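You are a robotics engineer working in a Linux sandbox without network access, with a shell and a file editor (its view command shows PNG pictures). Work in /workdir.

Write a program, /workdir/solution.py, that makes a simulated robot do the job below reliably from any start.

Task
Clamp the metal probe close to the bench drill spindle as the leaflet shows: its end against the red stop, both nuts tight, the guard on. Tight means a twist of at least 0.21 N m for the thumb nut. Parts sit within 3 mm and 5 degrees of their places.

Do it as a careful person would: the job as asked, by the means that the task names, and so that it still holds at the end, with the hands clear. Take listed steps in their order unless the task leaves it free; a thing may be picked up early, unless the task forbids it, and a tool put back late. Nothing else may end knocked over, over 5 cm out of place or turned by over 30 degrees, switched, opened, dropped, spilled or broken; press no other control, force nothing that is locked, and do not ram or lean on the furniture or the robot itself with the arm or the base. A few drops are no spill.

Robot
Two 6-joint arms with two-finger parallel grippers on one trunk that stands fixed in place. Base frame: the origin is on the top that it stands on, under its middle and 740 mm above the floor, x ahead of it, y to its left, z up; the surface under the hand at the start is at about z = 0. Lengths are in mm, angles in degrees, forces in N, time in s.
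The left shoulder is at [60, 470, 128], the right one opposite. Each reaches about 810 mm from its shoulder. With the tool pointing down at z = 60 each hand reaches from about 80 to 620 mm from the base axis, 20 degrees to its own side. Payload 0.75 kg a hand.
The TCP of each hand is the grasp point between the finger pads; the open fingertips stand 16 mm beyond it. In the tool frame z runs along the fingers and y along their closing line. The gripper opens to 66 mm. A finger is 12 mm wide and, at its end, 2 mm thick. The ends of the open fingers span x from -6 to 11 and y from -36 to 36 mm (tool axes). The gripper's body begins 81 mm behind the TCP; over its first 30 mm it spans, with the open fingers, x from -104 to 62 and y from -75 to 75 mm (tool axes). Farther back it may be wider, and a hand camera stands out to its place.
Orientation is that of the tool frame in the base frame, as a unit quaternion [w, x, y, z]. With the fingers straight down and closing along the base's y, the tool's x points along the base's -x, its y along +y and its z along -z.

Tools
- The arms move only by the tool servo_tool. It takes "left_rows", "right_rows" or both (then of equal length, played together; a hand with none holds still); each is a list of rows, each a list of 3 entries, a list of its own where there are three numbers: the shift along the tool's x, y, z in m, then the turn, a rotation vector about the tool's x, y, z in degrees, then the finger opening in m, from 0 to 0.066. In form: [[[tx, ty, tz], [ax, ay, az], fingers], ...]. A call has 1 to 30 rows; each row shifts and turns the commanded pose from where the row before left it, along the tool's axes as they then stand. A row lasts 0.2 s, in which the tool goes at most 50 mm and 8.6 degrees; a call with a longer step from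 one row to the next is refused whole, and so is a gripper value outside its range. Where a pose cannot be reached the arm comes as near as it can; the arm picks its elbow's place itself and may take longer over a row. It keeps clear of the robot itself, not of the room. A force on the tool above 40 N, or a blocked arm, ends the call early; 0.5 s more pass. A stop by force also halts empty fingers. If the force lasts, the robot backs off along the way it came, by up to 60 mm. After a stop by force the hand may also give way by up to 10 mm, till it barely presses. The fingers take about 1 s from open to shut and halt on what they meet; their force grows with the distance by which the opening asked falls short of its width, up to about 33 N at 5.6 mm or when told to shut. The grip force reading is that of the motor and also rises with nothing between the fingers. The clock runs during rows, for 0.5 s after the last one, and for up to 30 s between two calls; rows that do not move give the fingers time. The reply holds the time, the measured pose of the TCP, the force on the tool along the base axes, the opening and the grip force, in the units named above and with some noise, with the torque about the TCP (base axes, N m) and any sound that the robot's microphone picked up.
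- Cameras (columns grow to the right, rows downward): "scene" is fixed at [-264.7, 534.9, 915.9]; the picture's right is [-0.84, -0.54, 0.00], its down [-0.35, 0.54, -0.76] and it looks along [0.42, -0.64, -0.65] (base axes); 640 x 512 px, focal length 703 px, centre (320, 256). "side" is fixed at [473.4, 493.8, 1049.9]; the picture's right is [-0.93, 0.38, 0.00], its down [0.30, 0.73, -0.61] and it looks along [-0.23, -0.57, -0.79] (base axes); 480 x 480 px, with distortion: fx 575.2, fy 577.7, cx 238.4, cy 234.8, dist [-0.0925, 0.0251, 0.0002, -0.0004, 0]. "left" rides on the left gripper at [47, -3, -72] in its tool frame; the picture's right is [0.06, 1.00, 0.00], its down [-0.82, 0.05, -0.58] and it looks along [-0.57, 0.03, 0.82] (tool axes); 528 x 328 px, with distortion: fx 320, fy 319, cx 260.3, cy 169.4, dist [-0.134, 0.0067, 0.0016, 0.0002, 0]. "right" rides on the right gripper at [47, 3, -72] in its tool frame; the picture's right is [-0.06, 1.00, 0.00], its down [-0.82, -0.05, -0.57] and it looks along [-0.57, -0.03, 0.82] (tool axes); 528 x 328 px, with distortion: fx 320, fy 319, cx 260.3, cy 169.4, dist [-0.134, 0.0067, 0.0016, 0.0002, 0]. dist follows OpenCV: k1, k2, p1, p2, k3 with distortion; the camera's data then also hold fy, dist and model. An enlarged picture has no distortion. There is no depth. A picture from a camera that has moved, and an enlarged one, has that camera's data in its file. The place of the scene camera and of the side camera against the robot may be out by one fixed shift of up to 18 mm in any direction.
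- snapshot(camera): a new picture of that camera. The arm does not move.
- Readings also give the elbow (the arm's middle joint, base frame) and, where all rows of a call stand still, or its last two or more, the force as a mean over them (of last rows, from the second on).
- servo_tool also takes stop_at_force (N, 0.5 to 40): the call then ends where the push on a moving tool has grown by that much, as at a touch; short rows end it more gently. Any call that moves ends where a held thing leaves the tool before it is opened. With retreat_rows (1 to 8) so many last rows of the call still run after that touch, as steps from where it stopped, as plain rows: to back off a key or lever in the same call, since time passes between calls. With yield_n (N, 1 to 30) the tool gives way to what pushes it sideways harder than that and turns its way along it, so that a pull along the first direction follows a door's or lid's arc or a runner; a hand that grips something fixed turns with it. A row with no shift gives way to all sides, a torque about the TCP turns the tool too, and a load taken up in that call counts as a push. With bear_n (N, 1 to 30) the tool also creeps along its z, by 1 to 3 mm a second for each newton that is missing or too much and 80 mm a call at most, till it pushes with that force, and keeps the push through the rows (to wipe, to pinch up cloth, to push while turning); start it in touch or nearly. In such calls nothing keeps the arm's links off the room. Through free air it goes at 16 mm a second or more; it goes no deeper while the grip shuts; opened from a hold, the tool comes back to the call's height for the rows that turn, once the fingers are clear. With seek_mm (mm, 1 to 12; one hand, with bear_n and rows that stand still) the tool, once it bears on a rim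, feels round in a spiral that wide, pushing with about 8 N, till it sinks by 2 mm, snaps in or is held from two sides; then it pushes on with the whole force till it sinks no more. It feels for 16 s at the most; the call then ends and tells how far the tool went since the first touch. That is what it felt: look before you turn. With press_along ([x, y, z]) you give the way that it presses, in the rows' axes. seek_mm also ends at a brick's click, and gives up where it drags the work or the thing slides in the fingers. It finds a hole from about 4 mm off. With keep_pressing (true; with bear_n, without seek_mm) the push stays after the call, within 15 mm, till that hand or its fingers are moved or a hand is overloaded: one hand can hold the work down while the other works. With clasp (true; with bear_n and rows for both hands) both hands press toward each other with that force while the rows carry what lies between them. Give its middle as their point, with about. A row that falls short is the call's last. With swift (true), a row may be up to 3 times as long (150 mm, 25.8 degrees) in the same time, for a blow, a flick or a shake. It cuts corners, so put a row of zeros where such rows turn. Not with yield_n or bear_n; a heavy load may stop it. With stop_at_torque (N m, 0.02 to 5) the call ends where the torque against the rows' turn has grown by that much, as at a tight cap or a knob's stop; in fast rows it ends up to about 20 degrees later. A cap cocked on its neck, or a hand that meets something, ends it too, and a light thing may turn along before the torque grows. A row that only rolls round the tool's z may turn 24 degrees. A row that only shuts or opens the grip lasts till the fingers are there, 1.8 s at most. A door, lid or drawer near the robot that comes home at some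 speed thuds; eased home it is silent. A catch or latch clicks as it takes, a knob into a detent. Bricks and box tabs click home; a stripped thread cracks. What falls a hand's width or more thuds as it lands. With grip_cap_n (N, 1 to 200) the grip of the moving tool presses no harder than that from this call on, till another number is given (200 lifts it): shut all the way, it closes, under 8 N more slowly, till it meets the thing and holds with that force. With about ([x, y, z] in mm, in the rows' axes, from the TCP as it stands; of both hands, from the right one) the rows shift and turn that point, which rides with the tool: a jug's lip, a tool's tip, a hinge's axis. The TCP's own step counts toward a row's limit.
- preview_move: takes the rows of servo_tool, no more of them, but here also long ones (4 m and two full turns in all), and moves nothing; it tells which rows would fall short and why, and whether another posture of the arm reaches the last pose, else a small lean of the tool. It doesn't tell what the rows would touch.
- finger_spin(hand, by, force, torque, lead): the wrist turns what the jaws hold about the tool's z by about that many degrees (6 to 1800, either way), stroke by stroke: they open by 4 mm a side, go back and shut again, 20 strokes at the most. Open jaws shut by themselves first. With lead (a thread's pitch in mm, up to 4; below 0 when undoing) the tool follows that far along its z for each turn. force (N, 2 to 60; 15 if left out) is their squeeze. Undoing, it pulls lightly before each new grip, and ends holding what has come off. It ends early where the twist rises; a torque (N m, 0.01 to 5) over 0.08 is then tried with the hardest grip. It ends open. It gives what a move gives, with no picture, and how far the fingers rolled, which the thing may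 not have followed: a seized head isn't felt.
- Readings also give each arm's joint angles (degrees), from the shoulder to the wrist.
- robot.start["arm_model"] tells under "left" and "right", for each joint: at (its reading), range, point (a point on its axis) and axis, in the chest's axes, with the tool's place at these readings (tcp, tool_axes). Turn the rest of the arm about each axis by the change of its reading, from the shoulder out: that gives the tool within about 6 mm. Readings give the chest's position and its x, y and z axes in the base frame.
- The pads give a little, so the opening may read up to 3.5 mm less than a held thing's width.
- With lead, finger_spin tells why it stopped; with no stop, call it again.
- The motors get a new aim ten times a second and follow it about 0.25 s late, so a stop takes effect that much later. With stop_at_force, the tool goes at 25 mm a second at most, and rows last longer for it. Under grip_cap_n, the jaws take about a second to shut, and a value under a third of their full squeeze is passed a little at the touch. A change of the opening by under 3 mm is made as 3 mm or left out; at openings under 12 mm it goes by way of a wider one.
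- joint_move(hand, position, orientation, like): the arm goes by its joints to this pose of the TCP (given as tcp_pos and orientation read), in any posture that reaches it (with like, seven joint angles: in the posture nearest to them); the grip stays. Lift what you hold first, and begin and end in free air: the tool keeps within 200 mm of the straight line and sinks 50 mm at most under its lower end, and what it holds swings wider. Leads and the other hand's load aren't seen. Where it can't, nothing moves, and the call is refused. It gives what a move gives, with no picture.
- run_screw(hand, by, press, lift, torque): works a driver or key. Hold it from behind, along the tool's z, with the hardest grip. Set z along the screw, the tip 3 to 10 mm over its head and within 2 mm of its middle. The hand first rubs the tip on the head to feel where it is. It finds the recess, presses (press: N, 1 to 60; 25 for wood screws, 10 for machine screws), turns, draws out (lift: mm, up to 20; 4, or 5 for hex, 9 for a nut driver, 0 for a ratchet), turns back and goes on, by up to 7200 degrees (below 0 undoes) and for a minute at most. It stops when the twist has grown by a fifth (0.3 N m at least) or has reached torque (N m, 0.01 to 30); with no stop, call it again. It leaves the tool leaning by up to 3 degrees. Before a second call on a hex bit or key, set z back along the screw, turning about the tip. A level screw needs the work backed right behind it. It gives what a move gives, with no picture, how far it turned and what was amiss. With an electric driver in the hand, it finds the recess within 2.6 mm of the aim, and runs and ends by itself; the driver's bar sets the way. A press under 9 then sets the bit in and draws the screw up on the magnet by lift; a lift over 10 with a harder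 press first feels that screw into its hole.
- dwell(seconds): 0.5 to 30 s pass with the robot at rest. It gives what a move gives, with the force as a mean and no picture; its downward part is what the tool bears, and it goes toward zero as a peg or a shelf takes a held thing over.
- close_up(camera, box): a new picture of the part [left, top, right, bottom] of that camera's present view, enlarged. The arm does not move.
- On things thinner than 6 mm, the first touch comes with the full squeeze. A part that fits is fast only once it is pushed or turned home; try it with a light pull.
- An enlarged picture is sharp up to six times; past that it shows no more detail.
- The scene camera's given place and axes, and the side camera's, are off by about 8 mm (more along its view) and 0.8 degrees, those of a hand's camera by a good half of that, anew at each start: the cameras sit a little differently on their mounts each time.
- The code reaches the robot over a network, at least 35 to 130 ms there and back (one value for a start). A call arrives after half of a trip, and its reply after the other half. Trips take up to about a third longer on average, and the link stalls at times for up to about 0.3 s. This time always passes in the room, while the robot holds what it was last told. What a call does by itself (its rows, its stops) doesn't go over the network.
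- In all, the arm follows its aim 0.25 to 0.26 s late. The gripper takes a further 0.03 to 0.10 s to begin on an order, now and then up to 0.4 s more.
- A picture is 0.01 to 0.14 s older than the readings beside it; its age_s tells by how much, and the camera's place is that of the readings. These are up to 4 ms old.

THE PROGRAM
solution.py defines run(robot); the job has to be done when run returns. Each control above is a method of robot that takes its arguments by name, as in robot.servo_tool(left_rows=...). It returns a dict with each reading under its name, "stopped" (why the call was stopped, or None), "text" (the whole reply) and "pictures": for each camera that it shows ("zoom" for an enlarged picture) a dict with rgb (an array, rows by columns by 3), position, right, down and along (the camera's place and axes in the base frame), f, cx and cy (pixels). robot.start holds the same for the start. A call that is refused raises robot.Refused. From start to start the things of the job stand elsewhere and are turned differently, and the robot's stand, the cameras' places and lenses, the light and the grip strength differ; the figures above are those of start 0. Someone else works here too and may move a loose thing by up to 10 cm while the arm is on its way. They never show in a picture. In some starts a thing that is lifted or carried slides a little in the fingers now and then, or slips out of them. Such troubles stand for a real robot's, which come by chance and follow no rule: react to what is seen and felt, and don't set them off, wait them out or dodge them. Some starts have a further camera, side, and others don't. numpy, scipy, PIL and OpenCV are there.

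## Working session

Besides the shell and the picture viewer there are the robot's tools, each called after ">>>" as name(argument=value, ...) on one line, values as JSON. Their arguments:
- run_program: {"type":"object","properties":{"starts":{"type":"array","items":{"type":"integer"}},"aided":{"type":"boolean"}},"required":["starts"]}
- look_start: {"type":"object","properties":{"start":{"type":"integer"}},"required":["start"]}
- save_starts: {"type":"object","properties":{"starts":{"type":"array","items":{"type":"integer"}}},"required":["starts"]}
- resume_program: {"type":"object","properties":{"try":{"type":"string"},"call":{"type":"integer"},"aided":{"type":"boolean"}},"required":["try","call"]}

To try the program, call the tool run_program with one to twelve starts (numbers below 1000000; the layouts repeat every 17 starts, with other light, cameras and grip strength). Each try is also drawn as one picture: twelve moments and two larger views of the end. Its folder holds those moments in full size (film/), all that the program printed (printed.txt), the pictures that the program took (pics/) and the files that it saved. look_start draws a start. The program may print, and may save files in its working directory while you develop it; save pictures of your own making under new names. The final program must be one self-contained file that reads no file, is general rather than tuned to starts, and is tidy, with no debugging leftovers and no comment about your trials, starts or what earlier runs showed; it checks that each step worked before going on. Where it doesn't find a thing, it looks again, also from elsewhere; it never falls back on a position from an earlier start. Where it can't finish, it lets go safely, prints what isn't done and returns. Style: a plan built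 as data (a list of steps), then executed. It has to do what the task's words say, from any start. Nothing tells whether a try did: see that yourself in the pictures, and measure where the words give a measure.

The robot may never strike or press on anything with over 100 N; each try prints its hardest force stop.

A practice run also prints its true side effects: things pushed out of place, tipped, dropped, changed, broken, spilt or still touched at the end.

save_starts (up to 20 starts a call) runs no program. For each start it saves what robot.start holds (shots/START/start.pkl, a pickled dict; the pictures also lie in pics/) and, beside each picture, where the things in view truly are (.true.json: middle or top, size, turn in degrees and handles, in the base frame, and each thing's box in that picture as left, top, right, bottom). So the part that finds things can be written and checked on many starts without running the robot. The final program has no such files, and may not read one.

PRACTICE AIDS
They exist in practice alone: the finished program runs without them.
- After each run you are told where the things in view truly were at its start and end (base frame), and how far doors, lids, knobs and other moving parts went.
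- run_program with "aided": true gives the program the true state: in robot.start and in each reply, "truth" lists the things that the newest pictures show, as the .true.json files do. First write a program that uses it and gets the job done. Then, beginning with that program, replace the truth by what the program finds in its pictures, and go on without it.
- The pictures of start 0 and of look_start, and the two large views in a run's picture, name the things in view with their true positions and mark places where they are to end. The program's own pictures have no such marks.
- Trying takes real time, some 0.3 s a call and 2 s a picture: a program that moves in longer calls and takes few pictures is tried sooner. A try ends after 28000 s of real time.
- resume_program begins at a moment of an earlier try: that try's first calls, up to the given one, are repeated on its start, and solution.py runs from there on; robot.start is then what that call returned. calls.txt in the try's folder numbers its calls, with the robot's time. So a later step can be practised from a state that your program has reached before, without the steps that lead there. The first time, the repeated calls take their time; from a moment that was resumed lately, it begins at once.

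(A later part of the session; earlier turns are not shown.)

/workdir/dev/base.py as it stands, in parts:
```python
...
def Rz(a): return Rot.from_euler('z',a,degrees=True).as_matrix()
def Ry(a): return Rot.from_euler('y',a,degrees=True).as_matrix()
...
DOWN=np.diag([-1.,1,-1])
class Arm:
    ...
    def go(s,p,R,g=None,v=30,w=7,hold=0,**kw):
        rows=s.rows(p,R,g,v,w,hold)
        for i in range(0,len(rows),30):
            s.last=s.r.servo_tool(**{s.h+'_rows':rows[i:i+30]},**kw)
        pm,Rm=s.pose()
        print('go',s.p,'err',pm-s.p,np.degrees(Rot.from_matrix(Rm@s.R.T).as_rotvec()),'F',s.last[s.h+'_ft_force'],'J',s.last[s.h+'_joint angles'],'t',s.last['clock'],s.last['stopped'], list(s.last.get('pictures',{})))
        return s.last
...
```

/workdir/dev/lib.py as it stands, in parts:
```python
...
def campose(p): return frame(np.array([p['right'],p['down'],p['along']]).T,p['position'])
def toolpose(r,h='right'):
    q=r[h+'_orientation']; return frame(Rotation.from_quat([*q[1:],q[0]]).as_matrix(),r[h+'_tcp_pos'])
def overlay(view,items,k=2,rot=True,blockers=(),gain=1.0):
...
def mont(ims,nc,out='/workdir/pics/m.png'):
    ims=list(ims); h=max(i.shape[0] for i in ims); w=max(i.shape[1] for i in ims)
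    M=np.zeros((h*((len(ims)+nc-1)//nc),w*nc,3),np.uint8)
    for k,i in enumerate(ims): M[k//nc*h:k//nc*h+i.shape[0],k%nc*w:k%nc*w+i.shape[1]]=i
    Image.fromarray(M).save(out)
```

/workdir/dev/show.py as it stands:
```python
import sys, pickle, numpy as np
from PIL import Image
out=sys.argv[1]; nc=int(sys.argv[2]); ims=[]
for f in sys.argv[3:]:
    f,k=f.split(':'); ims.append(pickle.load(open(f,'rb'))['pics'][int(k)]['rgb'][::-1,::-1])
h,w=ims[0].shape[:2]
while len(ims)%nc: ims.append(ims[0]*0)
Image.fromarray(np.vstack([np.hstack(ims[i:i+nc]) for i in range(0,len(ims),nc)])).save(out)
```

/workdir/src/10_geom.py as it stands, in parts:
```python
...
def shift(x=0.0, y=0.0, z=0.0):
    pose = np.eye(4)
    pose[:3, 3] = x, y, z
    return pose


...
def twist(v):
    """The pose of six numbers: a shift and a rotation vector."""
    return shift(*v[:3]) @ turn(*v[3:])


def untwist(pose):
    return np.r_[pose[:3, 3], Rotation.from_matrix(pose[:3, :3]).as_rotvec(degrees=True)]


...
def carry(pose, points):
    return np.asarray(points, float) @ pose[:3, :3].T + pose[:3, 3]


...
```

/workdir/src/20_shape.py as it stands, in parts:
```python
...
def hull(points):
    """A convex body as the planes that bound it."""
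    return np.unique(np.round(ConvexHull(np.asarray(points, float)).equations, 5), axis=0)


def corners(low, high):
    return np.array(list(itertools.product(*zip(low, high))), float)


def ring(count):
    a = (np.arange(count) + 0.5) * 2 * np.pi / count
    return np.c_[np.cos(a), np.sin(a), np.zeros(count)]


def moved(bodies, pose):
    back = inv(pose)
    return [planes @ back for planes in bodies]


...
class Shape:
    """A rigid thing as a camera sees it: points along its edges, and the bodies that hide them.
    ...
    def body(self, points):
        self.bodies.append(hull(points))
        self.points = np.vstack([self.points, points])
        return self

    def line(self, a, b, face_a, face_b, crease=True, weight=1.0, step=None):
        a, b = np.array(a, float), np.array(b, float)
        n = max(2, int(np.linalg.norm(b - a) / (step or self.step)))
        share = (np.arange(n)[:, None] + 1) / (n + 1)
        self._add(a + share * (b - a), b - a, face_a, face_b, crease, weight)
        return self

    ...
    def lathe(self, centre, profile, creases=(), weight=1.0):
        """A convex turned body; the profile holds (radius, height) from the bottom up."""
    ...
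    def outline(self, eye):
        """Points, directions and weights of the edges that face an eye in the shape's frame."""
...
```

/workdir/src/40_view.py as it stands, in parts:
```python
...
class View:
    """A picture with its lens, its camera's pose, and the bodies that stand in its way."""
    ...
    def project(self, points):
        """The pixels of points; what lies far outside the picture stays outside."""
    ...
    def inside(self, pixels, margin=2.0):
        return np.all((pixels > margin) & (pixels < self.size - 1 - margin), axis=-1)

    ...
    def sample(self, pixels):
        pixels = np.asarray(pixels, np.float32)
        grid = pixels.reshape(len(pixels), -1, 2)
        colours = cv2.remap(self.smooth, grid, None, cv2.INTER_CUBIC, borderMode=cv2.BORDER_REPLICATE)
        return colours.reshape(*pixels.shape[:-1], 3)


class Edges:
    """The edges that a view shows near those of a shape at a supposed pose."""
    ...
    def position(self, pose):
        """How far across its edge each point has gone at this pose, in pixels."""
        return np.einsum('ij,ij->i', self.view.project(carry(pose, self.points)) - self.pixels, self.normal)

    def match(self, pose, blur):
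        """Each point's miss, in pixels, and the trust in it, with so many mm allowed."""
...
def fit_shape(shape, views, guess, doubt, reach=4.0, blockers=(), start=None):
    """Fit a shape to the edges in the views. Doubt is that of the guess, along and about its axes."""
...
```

View /workdir/pics/m.png

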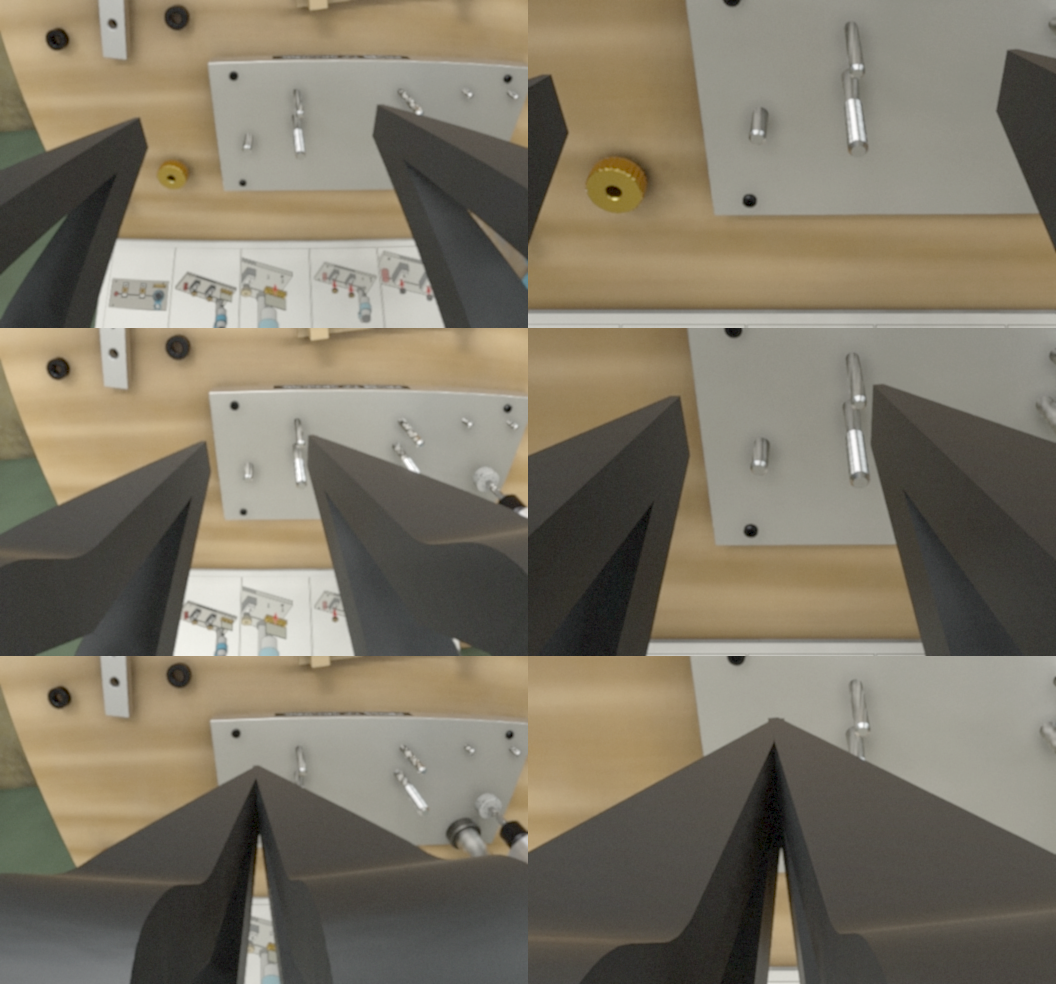

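```bash
cd /workdir; sed -i "s#^_here=.*#_here='/workdir/dev'#" dev/lib.py; cat > dev/t2.py <<'E'
exec(open('/workdir/dev/lib.py').read())
names='W L H ch sx sy1 sy2 sh px ph ex ey eh gx gy1 gy2 gh ax ay bx by cx cy sr shh colx coly colr colh srad prad erad grad'.split()
p0=dict(zip(names,[65,140,14,.6,-14.5,18.8,-70,60,-38,43,4.5,-113,19,-40.4,76,121,11,57.5,-123,-52,-122,-52.5,113,4.2,2.5,50,97,18,11,4,3,4,2.5]))
def plate(p):
    globals().update(p)
    s=Shape(1.2)
    # top edges with chamfer
    for sgn in(-1,1):
        for (a,b,n) in [((sgn*W,-L),(sgn*W,L),EX*sgn),((-W,sgn*L),(W,sgn*L),EY*sgn)]:
            a=np.array([*a,0.]);b=np.array([*b,0.])
            s.line(a-n*ch,b-n*ch,EZ,EZ+n,False,step=4)
            s.line(a-EZ*ch,b-EZ*ch,n,EZ+n,False,step=4)
    s.body(corners((-W,-L,-H),(W,L,-0.01)))
    def pin(x,y,r,h,c=1.0): s.lathe((x,y),[(r,0),(r,h-c),(r-c,h)])
    for y in (sy1,sy2): pin(sx,y,srad,sh); pin(px,y,prad,ph)
    pin(ex,ey,erad,eh); pin(gx,gy1,grad,gh); pin(gx,gy2,grad,gh)
    for c in [(ax,ay),(bx,by),(cx,cy)]: s.lathe(c,[(sr,0),(sr,shh)])
    s.lathe((colx,coly),[(colr,0),(colr,colh)])
    for (x,y,r,z0,z1) in [(5,97,14,15,70),(5,97,27,60,200),(5,97,33,100,150),(50,97,12,10,190)]:
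        s.body(np.vstack([[x,y,z]+r*ring(12) for z in (z0,z1)]))
    return s
def fingers(g):
    out=[]
    for sg in(-1,1):
        pts=[(x,sg*(g/2+y),z) for x,y,z in [(10,-1,18),(-9,-1,18),(10,4,18),(-9,4,18),(30,-1,-60),(-25,-1,-60),(30,52,-60),(-25,52,-60)]]
        out.append(hull(pts))
    return out
if __name__=='__main__':
  D=[pickle.load(open(f'/workdir/runs/005_start0/v{k:02d}.pkl','rb')) for k in range(11)]
  S=plate(p0); out=[];ims=[]
  for d in D:
    T=toolpose(d['read']); bl=moved(fingers(66),T)
    vs=[View(p,campose(p),bl) for p in d['pics']]
    best=None
    for dx in (-10,0,10):
      for dy in (-10,0,10):
        g=shift(333+dx,-230+dy,14)
        f=fit_shape(S,vs[:1],g,[20,20,20,4,4,4],12)
        if best is None or f.support>best.support: best=f
    f=fit_shape(S,vs,best.pose,[20,20,20,4,4,4],1.5)
    print(untwist(f.pose),f.score,f.support); out.append(f.pose)
    ims.append(overlay(vs[0],[(S,f.pose)],1))
  pickle.dump(out,open('/workdir/dev/pp.pkl','wb')); mont(ims,3)
E
time python3 dev/t2.py
```

```text
[ 321.6  -204.2    17.91    1.41   -0.64   -0.7 ] 0.39600412383230404 439.1341624912179
[ 322.98 -202.16   23.35    1.8    -0.79   -0.77] 0.4484528108870659 490.48993894395176
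[ 325.61 -203.44   25.74    1.14   -1.19   -0.59] 0.39455691063554427 595.4142358404699
[ 322.37 -202.32   21.83    1.53   -1.01   -0.48] 0.3805744478296818 443.4352866865074
[ 326.64 -207.     25.37    1.17   -1.09   -1.14] 0.3798947623409081 522.4582454415823
[ 325.81 -205.77   25.64    1.98   -0.94   -1.43] 0.4019577868187531 305.8079972557265
[ 324.65 -206.46   24.23    1.53   -0.72   -1.65] 0.4093155755764225 298.3412697362839
[ 320.12 -210.66   16.27    0.99   -0.77   -1.87] 0.4041006732917177 459.8665662059748
[ 317.82 -216.75    9.8     0.78   -0.04   -0.84] 0.43384752914913094 649.1603816535401
[ 315.35 -218.1     7.47    0.59   -0.08   -0.38] 0.4029399567225974 564.429862121039
[ 317.42 -210.95   15.58    1.54    0.03   -0.7 ] 0.42317148764819434 536.0147060795856
real	0m13.219s
user	0m13.166s
sys	0m0.268s
```

View /workdir/pics/m.png

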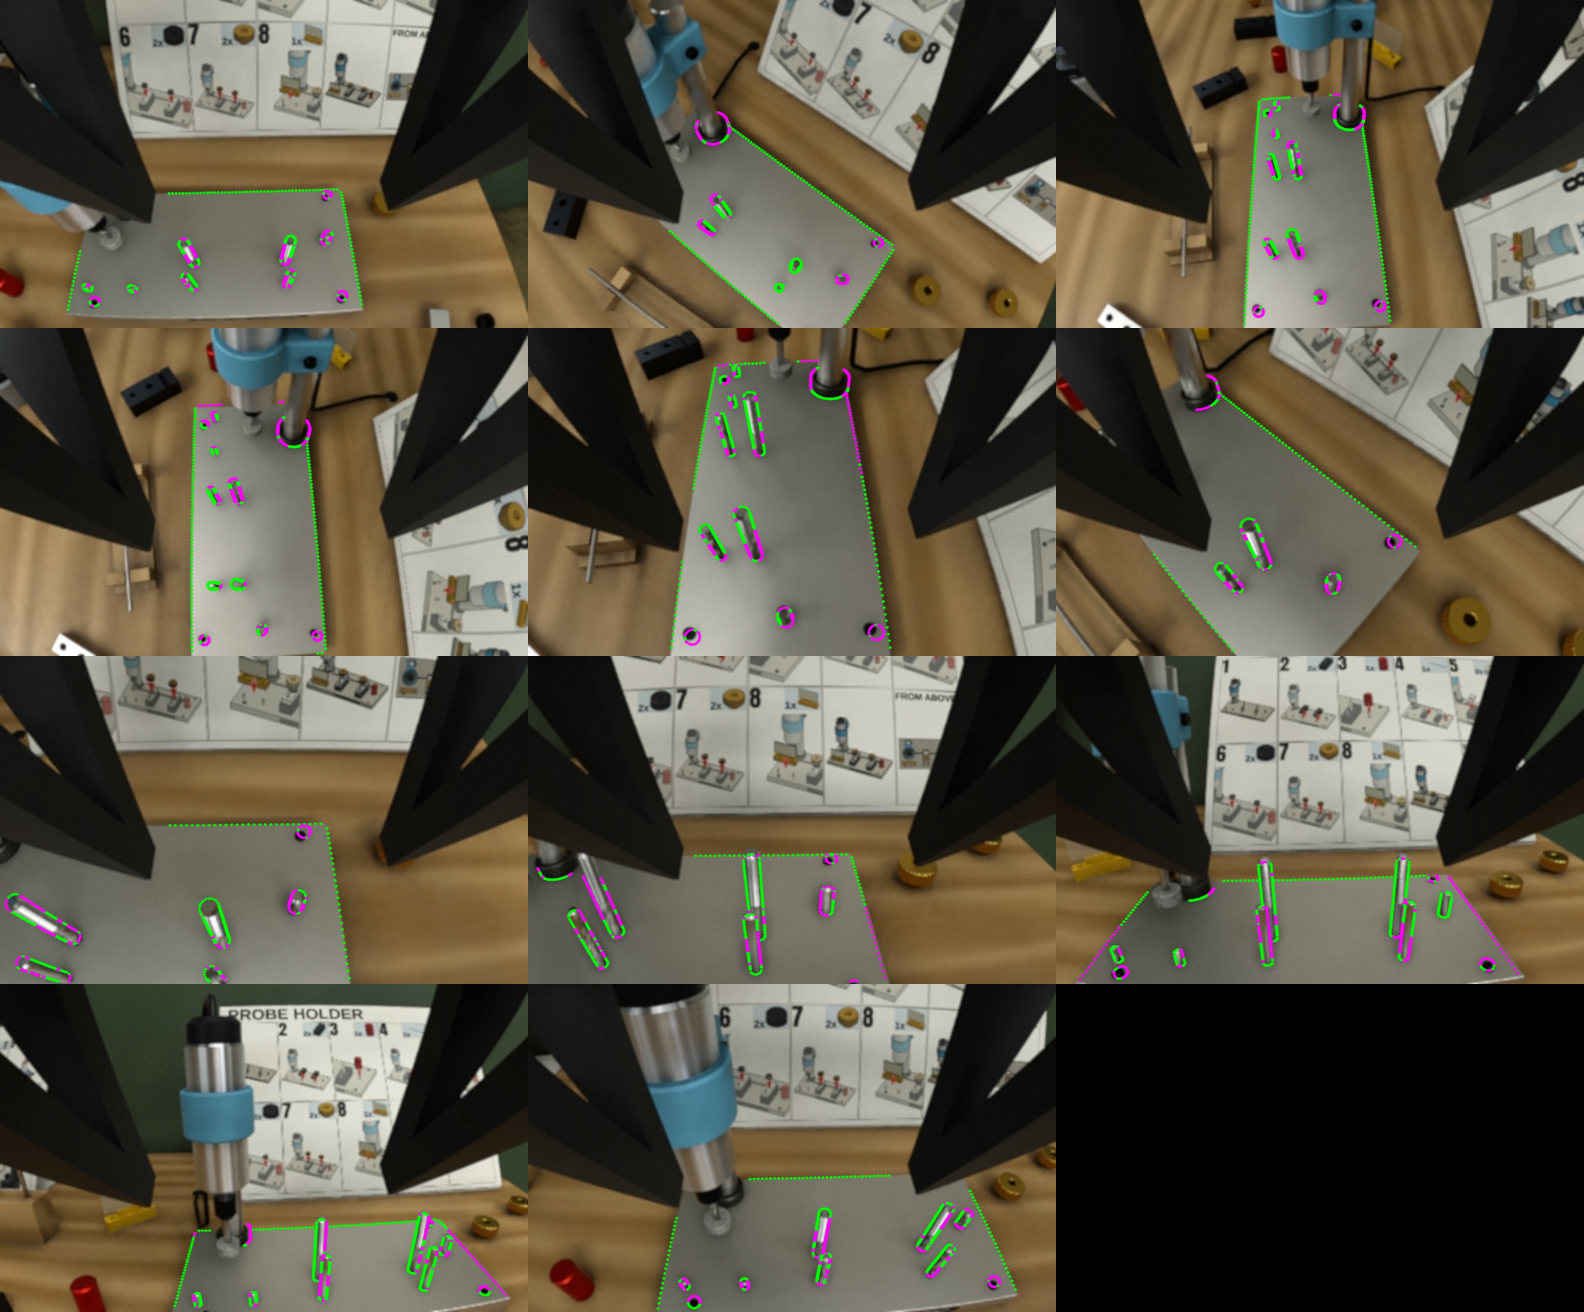

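```bash
cd /workdir; cat > dev/cal.py <<'E'
from scipy.spatial import cKDTree
def calibrate(build,p,free,sets,poses,spans=(2,1.5,1,.7,.5,.4,.3),doubt=None,sig=2.0,verbose=True):
    """sets: list of lists of views; one pose per set."""
    p=dict(p); p00=dict(p); poses=list(poses); guess=list(poses); nf=len(free); n=nf+6*len(sets)
    doubt=np.array(doubt if doubt is not None else [20,20,20,4,4,4.])
    nud=[twist(.01*v) for v in np.eye(6)]
    for span in spans:
        S=build(p); Sd=[build({**p,k:p[k]+.02}) for k in free]
        A=np.zeros((n,n)); b=np.zeros(n); ss=0;sw=0;tot=0
        for i,vs in enumerate(sets):
            T=poses[i]; sl=slice(nf+6*i,nf+6*i+6)
            for v in vs:
                e=Edges(v,S,T,2*span)
                if not len(e.points): continue
                J=np.zeros((len(e.points),n))
                J[:,sl]=np.stack([e.position(T@k)/.01 for k in nud],1)
                eye=carry(inv(T),v.eye)
                for j,s2 in enumerate(Sd):
                    P=s2.outline(eye)[0]; dd,ii=cKDTree(P).query(e.points)
                    d=np.einsum('ij,ij->i',v.project(carry(T,P[ii]))-e.pixels,e.normal)/.02
                    J[:,j]=np.where(dd<.05,d,0)
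                m,t=e.match(T,span*.7); w=t/(1+(e.scale*.25)**2)
                A+=J.T@(J*w[:,None]); b+=J.T@(m*w); ss+=(t*(m/e.scale)**2).sum(); sw+=t.sum(); tot+=e.weight.sum()
            A[sl,sl]+=np.diag(doubt**-2.); b[sl]-=untwist(inv(guess[i])@T)/doubt**2
        A[:nf,:nf]+=np.eye(nf)/sig**2; b[:nf]-=np.array([p[k]-p00[k] for k in free])/sig**2
        x=np.linalg.solve(A,b)
        for j,k in enumerate(free): p[k]+=x[j]
        poses=[T@twist(x[nf+6*i:nf+6*i+6]) for i,T in enumerate(poses)]
        if verbose: print('span',span,'rms mm %.3f'%np.sqrt(ss/sw),'score %.3f'%(sw/tot))
    sd=np.sqrt(np.diag(np.linalg.inv(A)))
    print(' '.join(f'{k}={p[k]:.2f}({sd[j]:.2f})' for j,k in enumerate(free)))
    return p,poses
E
cat > dev/t3.py <<'E'
__name__='x'
exec(open('/workdir/dev/t2.py').read()); exec(open('/workdir/dev/cal.py').read())
D=[pickle.load(open(f'/workdir/runs/005_start0/v{k:02d}.pkl','rb')) for k in range(11)]
sets=[[View(p,campose(p),moved(fingers(66),toolpose(d['read']))) for p in d['pics']] for d in D]
poses=pickle.load(open('/workdir/dev/pp.pkl','rb'))
p0.update(colr=16,colh=9,ax=55,ay=-125,bx=-52,by=-125,cx=-52,cy=113)
free=[k for k in p0 if k not in('L','H','ch')]
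p,poses=calibrate(plate,p0,free,sets,poses,spans=(3,2,1.5,1,.7,.5,.4,.3))
for T in poses: print(untwist(T))
pickle.dump((p,poses),open('/workdir/dev/pp2.pkl','wb'))
S=plate(p)
mont([overlay(sets[i][j],[(S,poses[i])],1.5) for i,j in [(4,1),(4,2),(7,1),(8,2),(10,1),(10,2)]],2)
E
time python3 dev/t3.py
```

```text
span 3 rms mm 0.865 score 0.676
span 2 rms mm 0.580 score 0.682
span 1.5 rms mm 0.482 score 0.667
span 1 rms mm 0.382 score 0.622
span 0.7 rms mm 0.331 score 0.586
span 0.5 rms mm 0.307 score 0.554
span 0.4 rms mm 0.298 score 0.543
span 0.3 rms mm 0.291 score 0.538
W=65.91(0.04) sx=-16.18(0.05) sy1=18.27(0.08) sy2=-69.14(0.07) sh=61.06(0.10) px=-39.63(0.05) ph=43.59(0.13) ex=3.07(0.05) ey=-111.20(0.05) eh=19.64(0.17) gx=-41.22(0.08) gy1=75.29(0.09) gy2=119.93(0.10) gh=10.73(0.15) ax=54.86(0.09) ay=-120.29(0.08) bx=-54.58(0.08) by=-120.55(0.09) cx=-54.63(0.11) cy=112.49(0.12) sr=3.34(0.04) shh=2.58(0.14) colx=47.61(0.07) coly=97.16(0.11) colr=15.71(0.06) colh=11.14(0.27) srad=3.62(0.01) prad=2.90(0.01) erad=4.01(0.02) grad=2.18(0.04)
[ 321.57 -204.34   17.86    1.37    0.65   -0.83]
[ 323.76 -202.8    19.51    1.71    0.47   -0.72]
[ 326.12 -202.21   22.25    1.73    0.13   -0.79]
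[ 322.76 -202.98   17.86    1.64    0.41   -0.58]
[ 327.44 -206.79   23.35    1.78    0.12   -1.45]
[ 326.67 -206.61   23.88    1.91    0.47   -1.42]
[ 325.62 -207.09   22.88    1.78    0.32   -1.61]
[ 320.07 -211.24   16.76    1.27    0.33   -1.38]
[ 316.41 -216.86   11.06    0.48    0.82   -1.19]
[ 315.11 -217.71    7.93    0.03    0.77   -1.01]
[ 317.86 -210.46   14.86    1.02    0.82   -1.18]
real	0m44.797s
user	1m14.656s
sys	0m0.327s
```

View /workdir/pics/m.png

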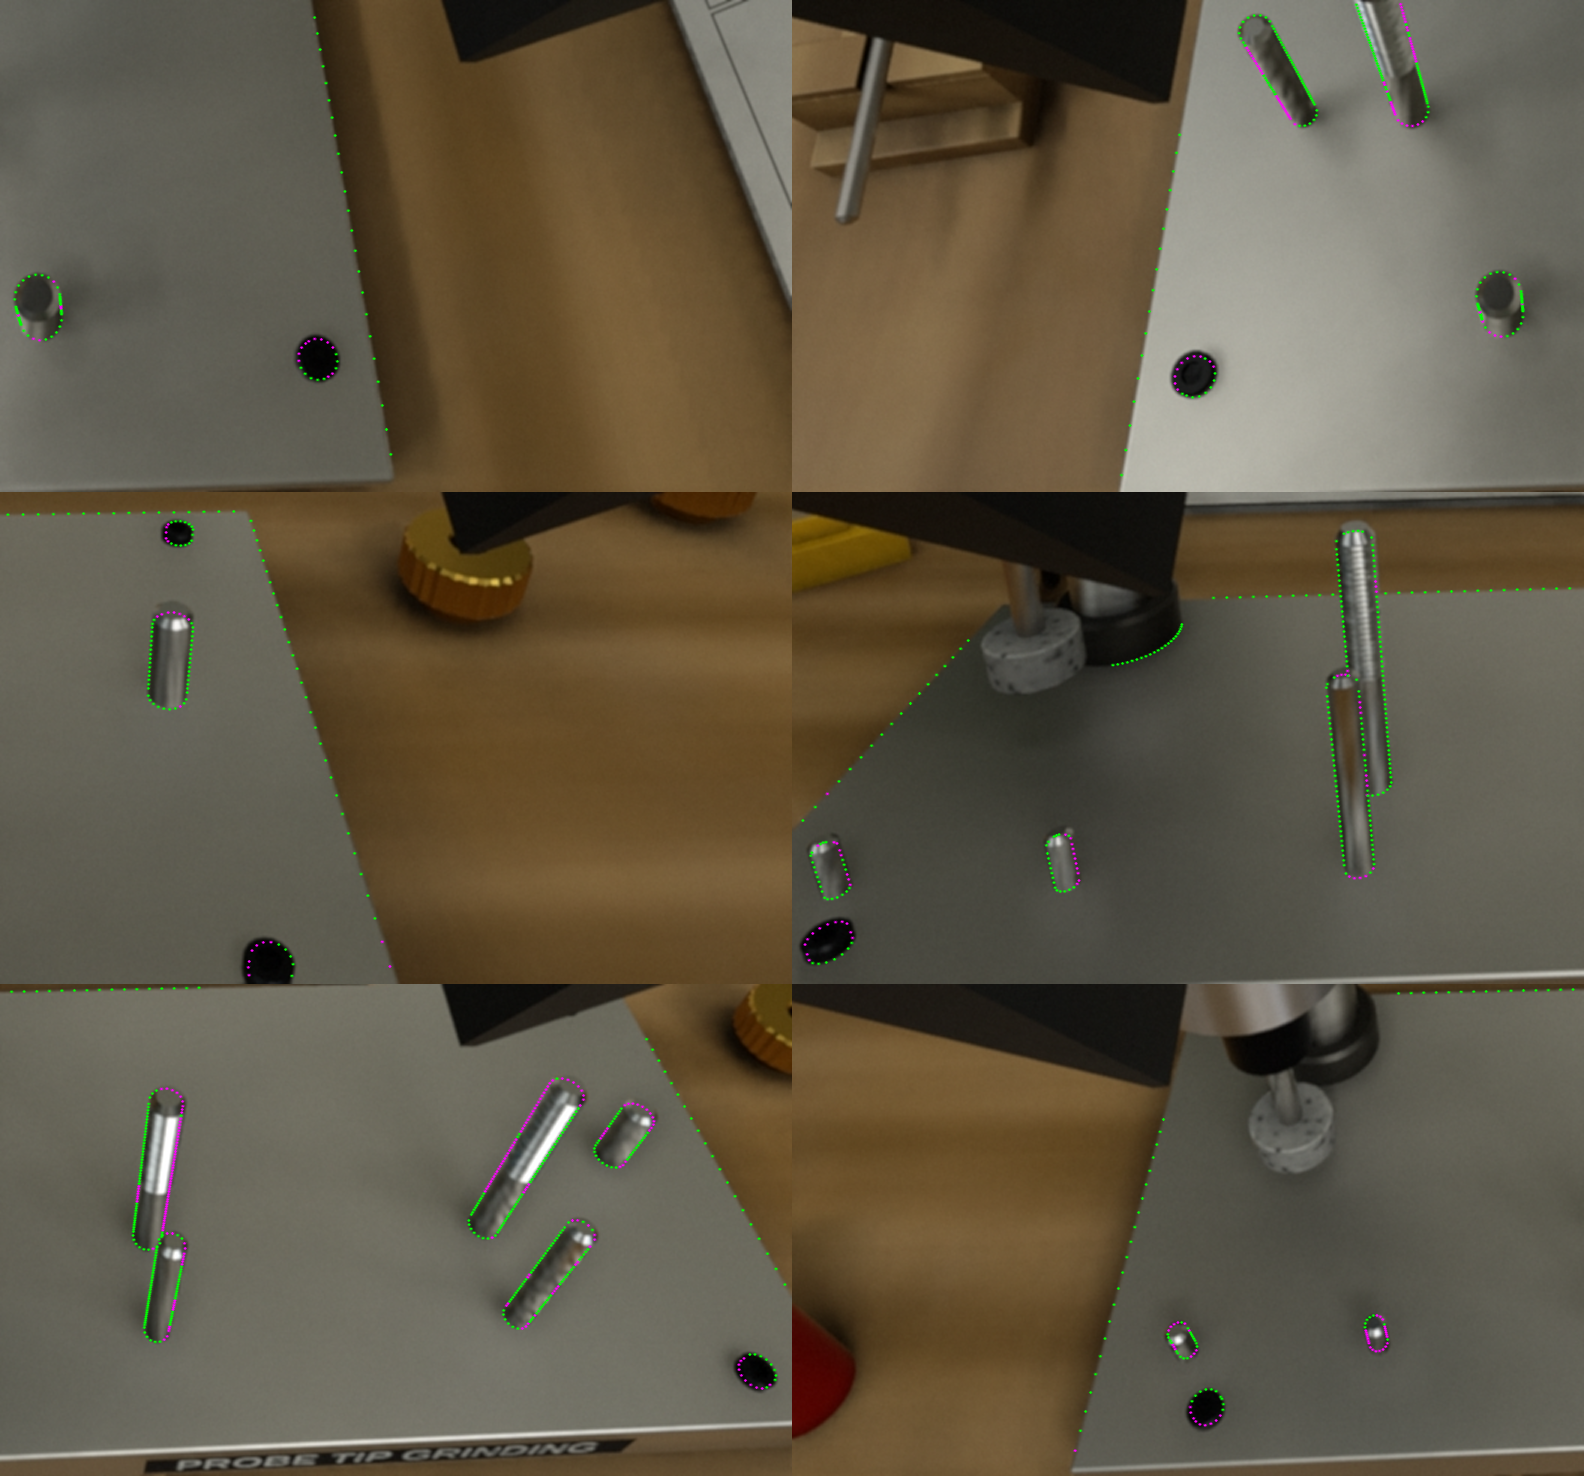

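```bash
cd /workdir; cat > dev/t4.py <<'E'
exec(open('/workdir/dev/lib.py').read())
d=pickle.load(open(f'/workdir/runs/005_start0/v04.pkl','rb'))
a=d['pics'][1]['rgb'][::-1,::-1]; print(a[239,190:235,1]); print(a[218:262,212,1]); print(a[150,220:240].T)
b=d['pics'][2]['rgb'][::-1,::-1]; print(b[250,245:292,1])
print({k:v for k,v in d['pics'][1].items() if k!='rgb'})
c=d['pics'][0]['rgb'][::-1,::-1]; print(c[301,330:355,1])
ims=[cv2.resize(np.uint8(255*(x/255)**.6),None,fx=8,fy=8,interpolation=cv2.INTER_NEAREST) for x in (a[210:270,182:242],b[220:280,238:298],pickle.load(open(f'/workdir/runs/005_start0/v08.pkl','rb'))['pics'][2]['rgb'][::-1,::-1][268:328,0:60])]
mont(ims,3)
E
python3 dev/t4.py
```

```text
[86 86 85 86 87 80 64 46 28 15 11  6  5  5  6  5  3  3  2  1  2  2  3  3  3  3  3  4  3  3  4  4  6  6  6 22 51 75 83 82 84 86 86 87 88]
[86 84 84 83 72 47 19  6  5  5  6  5  4  2  3  4  5  6  6  3  3  3  2  2  3  2  2  3  4  5  5  4  4  4  6 22 47 70 85 89 88 90 89 88]
[[96 96 94 93 93 93 94 95 95 94 93 91 86 73 58 50 51 55 57 56]
 [93 93 91 91 91 92 93 94 93 93 91 87 80 65 49 38 38 41 42 42]
 [83 83 80 80 80 81 82 83 82 82 80 76 69 52 33 21 20 22 23 23]]
[174 173 175 175 175 176 162 120  65  31  27  28  30  27  16   7  13  18  20  22  21  20  22  20  18  17  19  23  28  30  30  30  28  20  12  10  18  46  91 125 139 145 150 156 162 166 168]
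{'position': array([ 333.7, -359.5,  224. ]), 'right': array([-1.  ,  0.06,  0.01]), 'down': array([0.05, 0.82, 0.56]), 'along': array([ 0.03,  0.56, -0.83]), 'f': 663.9, 'cx': 476.6, 'cy': 398.0, 'age_s': 0.041}
[104 104 103  98  83  60  34  14   7   5   5   4   5   5   4   4   8  26  60  86  96  99 100 102 103]
```

View /workdir/pics/m.png

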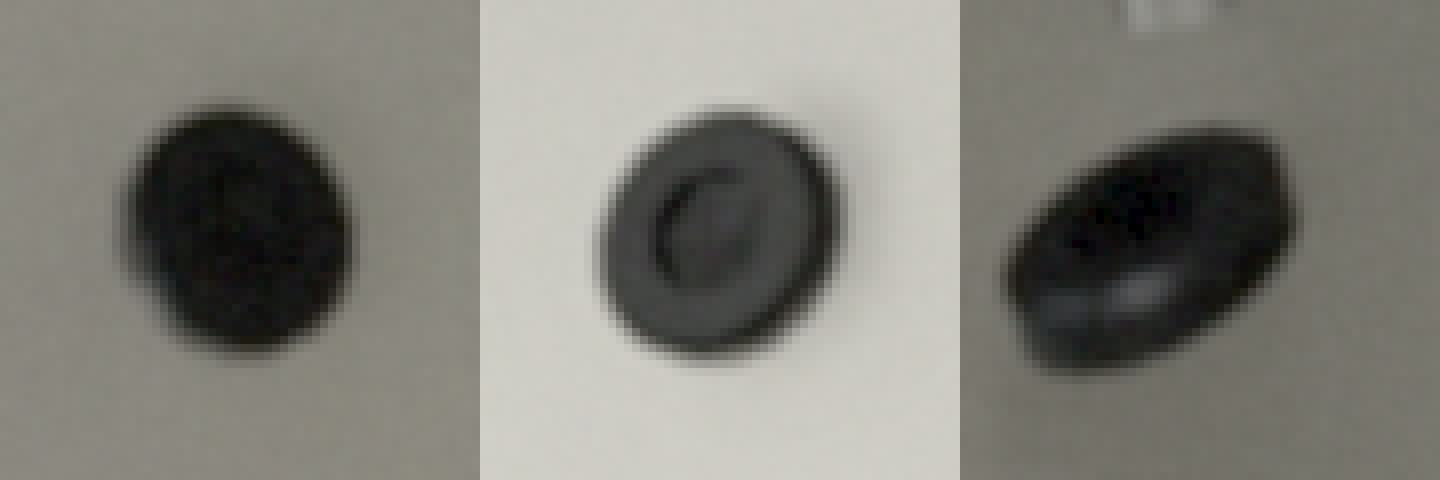

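```bash
cd /workdir; cat > dev/t5.py <<'E'
exec(open('/workdir/dev/lib.py').read())
for k in range(0,11):
    d=pickle.load(open(f'/workdir/runs/005_start0/v{k:02d}.pkl','rb'))
    full=View(d['pics'][0],np.eye(4)); out=[]
    for p in d['pics'][1:]:
        z=View(p,np.eye(4))
        u,v=np.meshgrid(np.arange(528.),np.arange(328.))
        P=np.stack([(u-z.centre[0])/z.focal[0],(v-z.centre[1])/z.focal[1],u*0+1],-1)*100
        px=full.project(P); w=full.sample(px).mean(2); m=full.inside(px,3).astype(np.uint8)
        a=cv2.GaussianBlur(z.rgb.mean(2),(0,0),2.0)
        fing=cv2.erode((ndimage.uniform_filter(a,25)>45).astype(np.uint8),np.ones((25,25)))
        W=np.eye(2,3,dtype=np.float32)
        cc,W=cv2.findTransformECC(a,w.astype(np.float32),W,cv2.MOTION_AFFINE,(3,50,1e-6),m*fing,1)
        c=W@[264,164,1]-[264,164]
        rel=untwist(inv(campose(d['pics'][0]))@campose(p))
        out.append(f'{c/ (z.focal[0]/320)} s{(W[0,0]-1)*1e3:.1f},{(W[1,1]-1)*1e3:.1f} rel{rel}')
    print(k,*out,sep='\n   ') if k%2==0 else None
import collections
sz=collections.Counter()
for s in range(17):
    for t in json.load(open(f'/workdir/shots/{s}/pics/000_scene.true.json'))['things'][:11]: sz[t['name'],tuple(t['size'])]+=1
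    d=pickle.load(open(f'/workdir/shots/{s}/start.pkl','rb')); p=d['pictures']['right']; print(s,p['f'],p['cx'],p['cy'],p['dist'],p['rgb'].shape,untwist(inv(toolpose(d))@campose(p)),untwist(inv(toolpose(d,'left'))@campose(d['pictures']['left'])))
print(sz)
E
python3 dev/t5.py
```

```text
0
   [-0.06  0.11] s3.6,-0.9 rel[ 0.  0.  0. -0.  0.  0.]
   [0.06 0.12] s-1.2,0.1 rel[ 0.    0.    0.   -0.01  0.    0.  ]
   [-0.1  -0.18] s0.1,1.5 rel[ 0.1  -0.   -0.   -0.01  0.    0.  ]
2
   [0.11 0.1 ] s-0.6,1.7 rel[-0.   -0.06  0.08  0.    0.    0.  ]
   [0.11 0.21] s-0.9,2.1 rel[-0.   -0.06  0.08  0.    0.    0.  ]
   [0.12 0.12] s0.0,-0.0 rel[-0.   -0.06  0.08  0.    0.    0.  ]
4
   [ 0.19 -1.3 ] s4.6,27.6 rel[0. 0. 0. 0. 0. 0.]
   [ 0.18 -0.25] s-1.3,8.4 rel[ 0.  0.  0. -0. -0. -0.]
   [0.21 0.44] s-1.6,3.4 rel[-0.   -0.06  0.08 -0.   -0.   -0.  ]
6
   [ 0.1  -0.17] s-7.5,4.6 rel[ 0.  0.  0.  0. -0. -0.]
   [-0.12  0.11] s1.2,-3.6 rel[ 0.    0.    0.    0.01 -0.   -0.  ]
   [0.47 0.07] s1.5,-7.2 rel[ 0.    0.    0.    0.01 -0.   -0.  ]
8
   [0.3  0.01] s6.5,-4.3 rel[0. 0. 0. 0. 0. 0.]
   [ 0.18 -0.02] s2.7,0.6 rel[0.   0.   0.   0.   0.   0.01]
   [ 0.06 -0.02] s0.6,3.8 rel[0.   0.   0.   0.   0.   0.01]
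10
   [0.1  0.11] s2.0,1.1 rel[-0.    0.07 -0.07  0.    0.    0.  ]
   [0.16 0.14] s0.5,-2.8 rel[ 0.1   0.07 -0.07 -0.    0.    0.  ]
   [ 0.04 -0.2 ] s-0.4,1.8 rel[ 0.11  0.14 -0.   -0.    0.    0.  ]
0 320.0 260.3 169.4 [-0.13  0.01  0.    0.    0.  ] (328, 528, 3) [ 47.38   2.46 -71.53 -26.79 -28.52  90.12] [ 47.26  -3.79 -71.74 -28.02 -26.54  83.56]
1 320.0 260.3 169.4 [-0.13  0.01  0.    0.    0.  ] (328, 528, 3) [ 47.8    3.22 -71.55 -26.97 -28.54  90.28] [ 48.66  -2.94 -71.62 -28.17 -26.35  83.66]
2 320.0 260.3 169.4 [-0.13  0.01  0.    0.    0.  ] (328, 528, 3) [ 47.27   2.62 -71.65 -26.87 -28.54  90.16] [ 46.36  -3.06 -71.66 -28.08 -26.42  83.62]
3 320.0 260.3 169.4 [-0.13  0.01  0.    0.    0.  ] (328, 528, 3) [ 46.97   3.12 -71.55 -26.85 -28.47  90.19] [ 46.93  -1.96 -71.94 -28.14 -26.41  83.57]
4 320.0 260.3 169.4 [-0.13  0.01  0.    0.    0.  ] (328, 528, 3) [ 47.     2.89 -71.35 -26.92 -28.43  90.27] [ 46.66  -1.9  -71.85 -28.07 -26.46  83.64]
5 320.0 260.3 169.4 [-0.13  0.01  0.    0.    0.  ] (328, 528, 3) [ 47.11   2.62 -71.56 -27.   -28.59  90.14] [ 46.46  -3.44 -71.94 -28.14 -26.48  83.56]
6 320.0 260.3 169.4 [-0.13  0.01  0.    0.    0.  ] (328, 528, 3) [ 47.31   2.51 -71.74 -26.85 -28.44  90.23] [ 46.26  -3.89 -72.15 -28.11 -26.38  83.6 ]
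7 320.0 260.3 169.4 [-0.13  0.01  0.    0.    0.  ] (328, 528, 3) [ 47.22   2.66 -71.34 -26.9  -28.38  90.26] [ 46.66  -2.86 -71.65 -28.11 -26.39  83.65]
8 320.0 260.3 169.4 [-0.13  0.01  0.    0.    0.  ] (328, 528, 3) [ 47.74   3.34 -71.44 -26.84 -28.51  90.35] [ 48.66  -2.55 -71.93 -28.07 -26.46  83.7 ]
9 320.0 260.3 169.4 [-0.13  0.01  0.    0.    0.  ] (328, 528, 3) [ 47.51   2.42 -71.15 -26.94 -28.56  90.16] [ 46.9   -3.84 -71.54 -28.09 -26.44  83.62]
10 320.0 260.3 169.4 [-0.13  0.01  0.    0.    0.  ] (328, 528, 3) [ 47.91   3.55 -71.73 -26.79 -28.43  90.26] [ 48.97  -2.54 -71.81 -28.09 -26.31  83.72]
11 320.0 260.3 169.4 [-0.13  0.01  0.    0.    0.  ] (328, 528, 3) [ 47.87   2.78 -71.75 -26.95 -28.67  90.25] [ 48.07  -3.86 -71.94 -28.09 -26.51  83.65]
12 320.0 260.3 169.4 [-0.13  0.01  0.    0.    0.  ] (328, 528, 3) [ 46.92   2.9  -71.43 -26.92 -28.53  90.22] [ 46.26  -2.64 -71.94 -28.2  -26.45  83.66]
13 320.0 260.3 169.4 [-0.13  0.01  0.    0.    0.  ] (328, 528, 3) [ 47.96   3.06 -71.54 -26.84 -28.43  90.12] [ 48.57  -3.36 -71.83 -28.12 -26.29  83.56]
14 320.0 260.3 169.4 [-0.13  0.01  0.    0.    0.  ] (328, 528, 3) [ 47.81   2.66 -71.44 -26.81 -28.55  90.25] [ 47.72  -3.86 -71.83 -27.95 -26.45  83.56]
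15 320.0 260.3 169.4 [-0.13  0.01  0.    0.    0.  ] (328, 528, 3) [ 47.05   3.06 -71.26 -26.79 -28.58  90.18] [ 45.85  -2.07 -69.86 -28.02 -26.46  83.63]
16 320.0 260.3 169.4 [-0.13  0.01  0.    0.    0.  ] (328, 528, 3) [ 47.76   2.92 -71.45 -26.84 -28.5   90.23] [ 48.32  -1.96 -71.82 -27.99 -26.37  83.62]
Counter({('probe cradle', (28.0, 68.0, 24.0)): 34, ('strap clamp', (20.0, 61.0, 12.0)): 34, ('clamp collar', (19.0, 19.0, 9.0)): 34, ('thumb nut', (30.0, 30.0, 19.0)): 34, ('end stop', (22.0, 22.0, 36.0)): 17, ('spark guard', (62.0, 16.0, 58.0)): 17, ('short metal probe', (180.0, 4.0, 4.0)): 17})
```

```bash
cd /workdir; cat > dev/e4.py <<'E'
def shot(robot,a,name,pts=(),h=30):
    r=robot.snapshot(camera='right'); pics=[dict(r['pictures']['right'])]
    for b in pts:
        u,v=b; u=528-u; v=328-v
        u=min(max(u,h*1.61),528-h*1.61); v=min(max(v,h),328-h)
        pics.append(dict(robot.close_up(camera='right',box=[int(u-h*1.61),int(v-h),int(u+h*1.61),int(v+h)])['pictures']['zoom']))
    pickle.dump(dict(pics=pics,read={k:v for k,v in a.last.items() if k not in('pictures','text')},cmd=(a.p,a.R)),open(name+'.pkl','wb'))
def run(robot):
    a=Arm(robot)
    def over(P,d,R,zmin):
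        P=np.array(P,float)
        cam=np.array([47,3,-72.]); al=np.array([-.57,-.03,.82]); dn=np.array([-.82,-.05,-.57])
        p=P-R@(cam+al*d-dn*d*.25); p[2]=max(p[2],zmin)
        a.go(p,R,hold=2); robot.dwell(seconds=6)
    k=0
    for P,d,R,zmin,pts in [([335,-250,15],330,DOWN,240,[(327,200),(342,297),(110,292),(190,265),(300,260)]),
        ([335,-250,15],330,Rz(90)@Ry(15)@DOWN,240,[(205,305),(310,305),(225,258),(215,100),(290,103),(222,168)]),
        ([335,-280,15],220,Rz(90)@DOWN,130,[(165,300),(345,300),(256,285),(205,215),(205,55),(300,55),(215,110)]),
        ([335,-300,15],220,Ry(-25)@DOWN,110,[(300,212),(298,245),(222,215),(222,270),(60,270),(320,310)]),
        ([335,-230,25],250,Ry(-35)@DOWN,110,[(85,305),(120,240),(208,225),(208,285),(345,225),(345,285),(385,235),(435,305)]),
        ([335,-170,15],280,Ry(-10)@DOWN,130,[(180,305),(190,225),(295,245),(295,290),(420,240),(450,295)])]:
        over(P,d,R,zmin); shot(robot,a,f'v{k:02d}',pts); k+=1
E
cat dev/base.py dev/e4.py > solution.py
```

```text
(no output)
```

>>> run_program(starts=[0])

```text
start 0: the program ran to its end; ended at 58 s after 56 calls; force stops 0; side effects: none; picture: runs/006_start0/film.png
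truly, at the start (base frame, mm): probe cradle middle [244.0, 88.0, 12.0], turned -85.0 degrees; strap clamp middle [144.0, -351.0, 5.0], turned -117.0 degrees; clamp collar middle [228.0, -373.0, 5.0], turned 74.0 degrees; probe cradle middle [206.0, -47.0, 12.0], turned -58.0 degrees; strap clamp middle [225.0, -424.0, 5.0], turned -101.0 degrees; clamp collar middle [235.0, -481.0, 5.0], turned 109.0 degrees; end stop middle [287.0, -2.0, 18.0], turned 83.0 degrees; spark guard middle [438.0, 17.0, 29.0], turned -50.0 degrees; short metal probe middle [194.0, -215.0, 26.0], turned -83.0 degrees; thumb nut middle [374.0, -401.0, 10.0], turned 70.0 degrees; thumb nut middle [412.0, -483.0, 10.0], turned 56.0 degrees; cylinder barrel middle [430.0, 485.0, 35.0], turned -90.0 degrees; rear head middle [237.0, 479.0, 12.0], turned -85.0 degrees; return spring middle [245.0, 560.0, 20.0], turned -90.0 degrees; knurled bolt middle [401.0, 257.0, 67.0], turned 90.0 degrees; piston middle [420.0, 565.0, 56.0], turned -90.0 degrees
truly, at the end (base frame, mm): probe cradle middle [244.0, 88.0, 12.0], turned -85.0 degrees; strap clamp middle [144.0, -351.0, 5.0], turned -117.0 degrees; clamp collar middle [228.0, -373.0, 5.0], turned 74.0 degrees; probe cradle middle [206.0, -47.0, 12.0], turned -58.0 degrees; strap clamp middle [225.0, -424.0, 5.0], turned -101.0 degrees; clamp collar middle [235.0, -481.0, 5.0], turned 109.0 degrees; end stop middle [287.0, -2.0, 18.0], turned 83.0 degrees; spark guard middle [438.0, 17.0, 29.0], turned -50.0 degrees; short metal probe middle [194.0, -215.0, 26.0], turned -83.0 degrees; thumb nut middle [374.0, -401.0, 10.0], turned 70.0 degrees; thumb nut middle [412.0, -483.0, 10.0], turned 56.0 degrees; small probe rest middle [194.0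, -215.0, 14.0], turned -83.0 degrees; cylinder barrel middle [430.0, 485.0, 35.0], turned -90.0 degrees; rear head middle [237.0, 479.0, 12.0], turned -85.0 degrees; return spring middle [245.0, 560.0, 20.0], turned -90.0 degrees; knurled bolt middle [401.0, 257.0, 67.0], turned 90.0 degrees
go [ 261.55 -247.22  260.62] err [-1.85 -3.97 -2.02] [-0.69  0.46 -0.23] F [-4.4, -5.0, -3.8] J [47.7, -11.2, 0.0, 96.6, -0.1, 95.5, 47.8] t 2.2 None []
go [ 332.23 -257.37  271.27] err [-1.43  1.47 -1.97] [-0.44  0.18  0.14] F [-6.3, -6.3, -5.7] J [44.6, 4.6, 0.0, 77.9, -11.5, 108.3, -48.3] t 12.8 None []
go [ 334.15 -313.3   154.75] err [ 1.35  0.6  -2.75] [-0.81  0.65 -0.16] F [8.0, 3.9, 1.5] J [29.9, -5.3, 0.0, 110.9, -0.4, 75.4, -59.9] t 22.0 None []
go [ 245.76 -299.15  127.58] err [ 1.94 -0.35 -0.88] [-0.31 -0.07 -0.19] F [3.8, 4.7, 0.1] J [59.0, -25.6, 0.0, 138.5, -25.9, 56.7, 71.4] t 33.0 None []
go [ 202.03 -228.62  137.75] err [ 0.57 -2.97 -2.05] [-0.69 -0.02 -0.1 ] F [-0.3, -6.7, -2.0] J [83.3, -16.2, 0.0, 132.6, -38.8, 65.6, 100.3] t 41.8 None []
go [ 246.34 -168.1   199.91] err [-1.74 -1.9  -2.01] [-0.57 -0.33 -0.05] F [-2.8, -7.1, -3.0] J [63.7, -3.8, 0.0, 100.9, -9.6, 79.0, 65.1] t 50.8 None []
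```

```bash
cd /workdir/runs/006_start0; python3 ../../dev/show.py ../../pics/m.png 3 v03.pkl:1 v03.pkl:2 v03.pkl:3 v04.pkl:1 v04.pkl:2 v04.pkl:3 v04.pkl:4 v04.pkl:8 v05.pkl:1 v02.pkl:1 v02.pkl:4 v02.pkl:5
```

```text
(no output)
```

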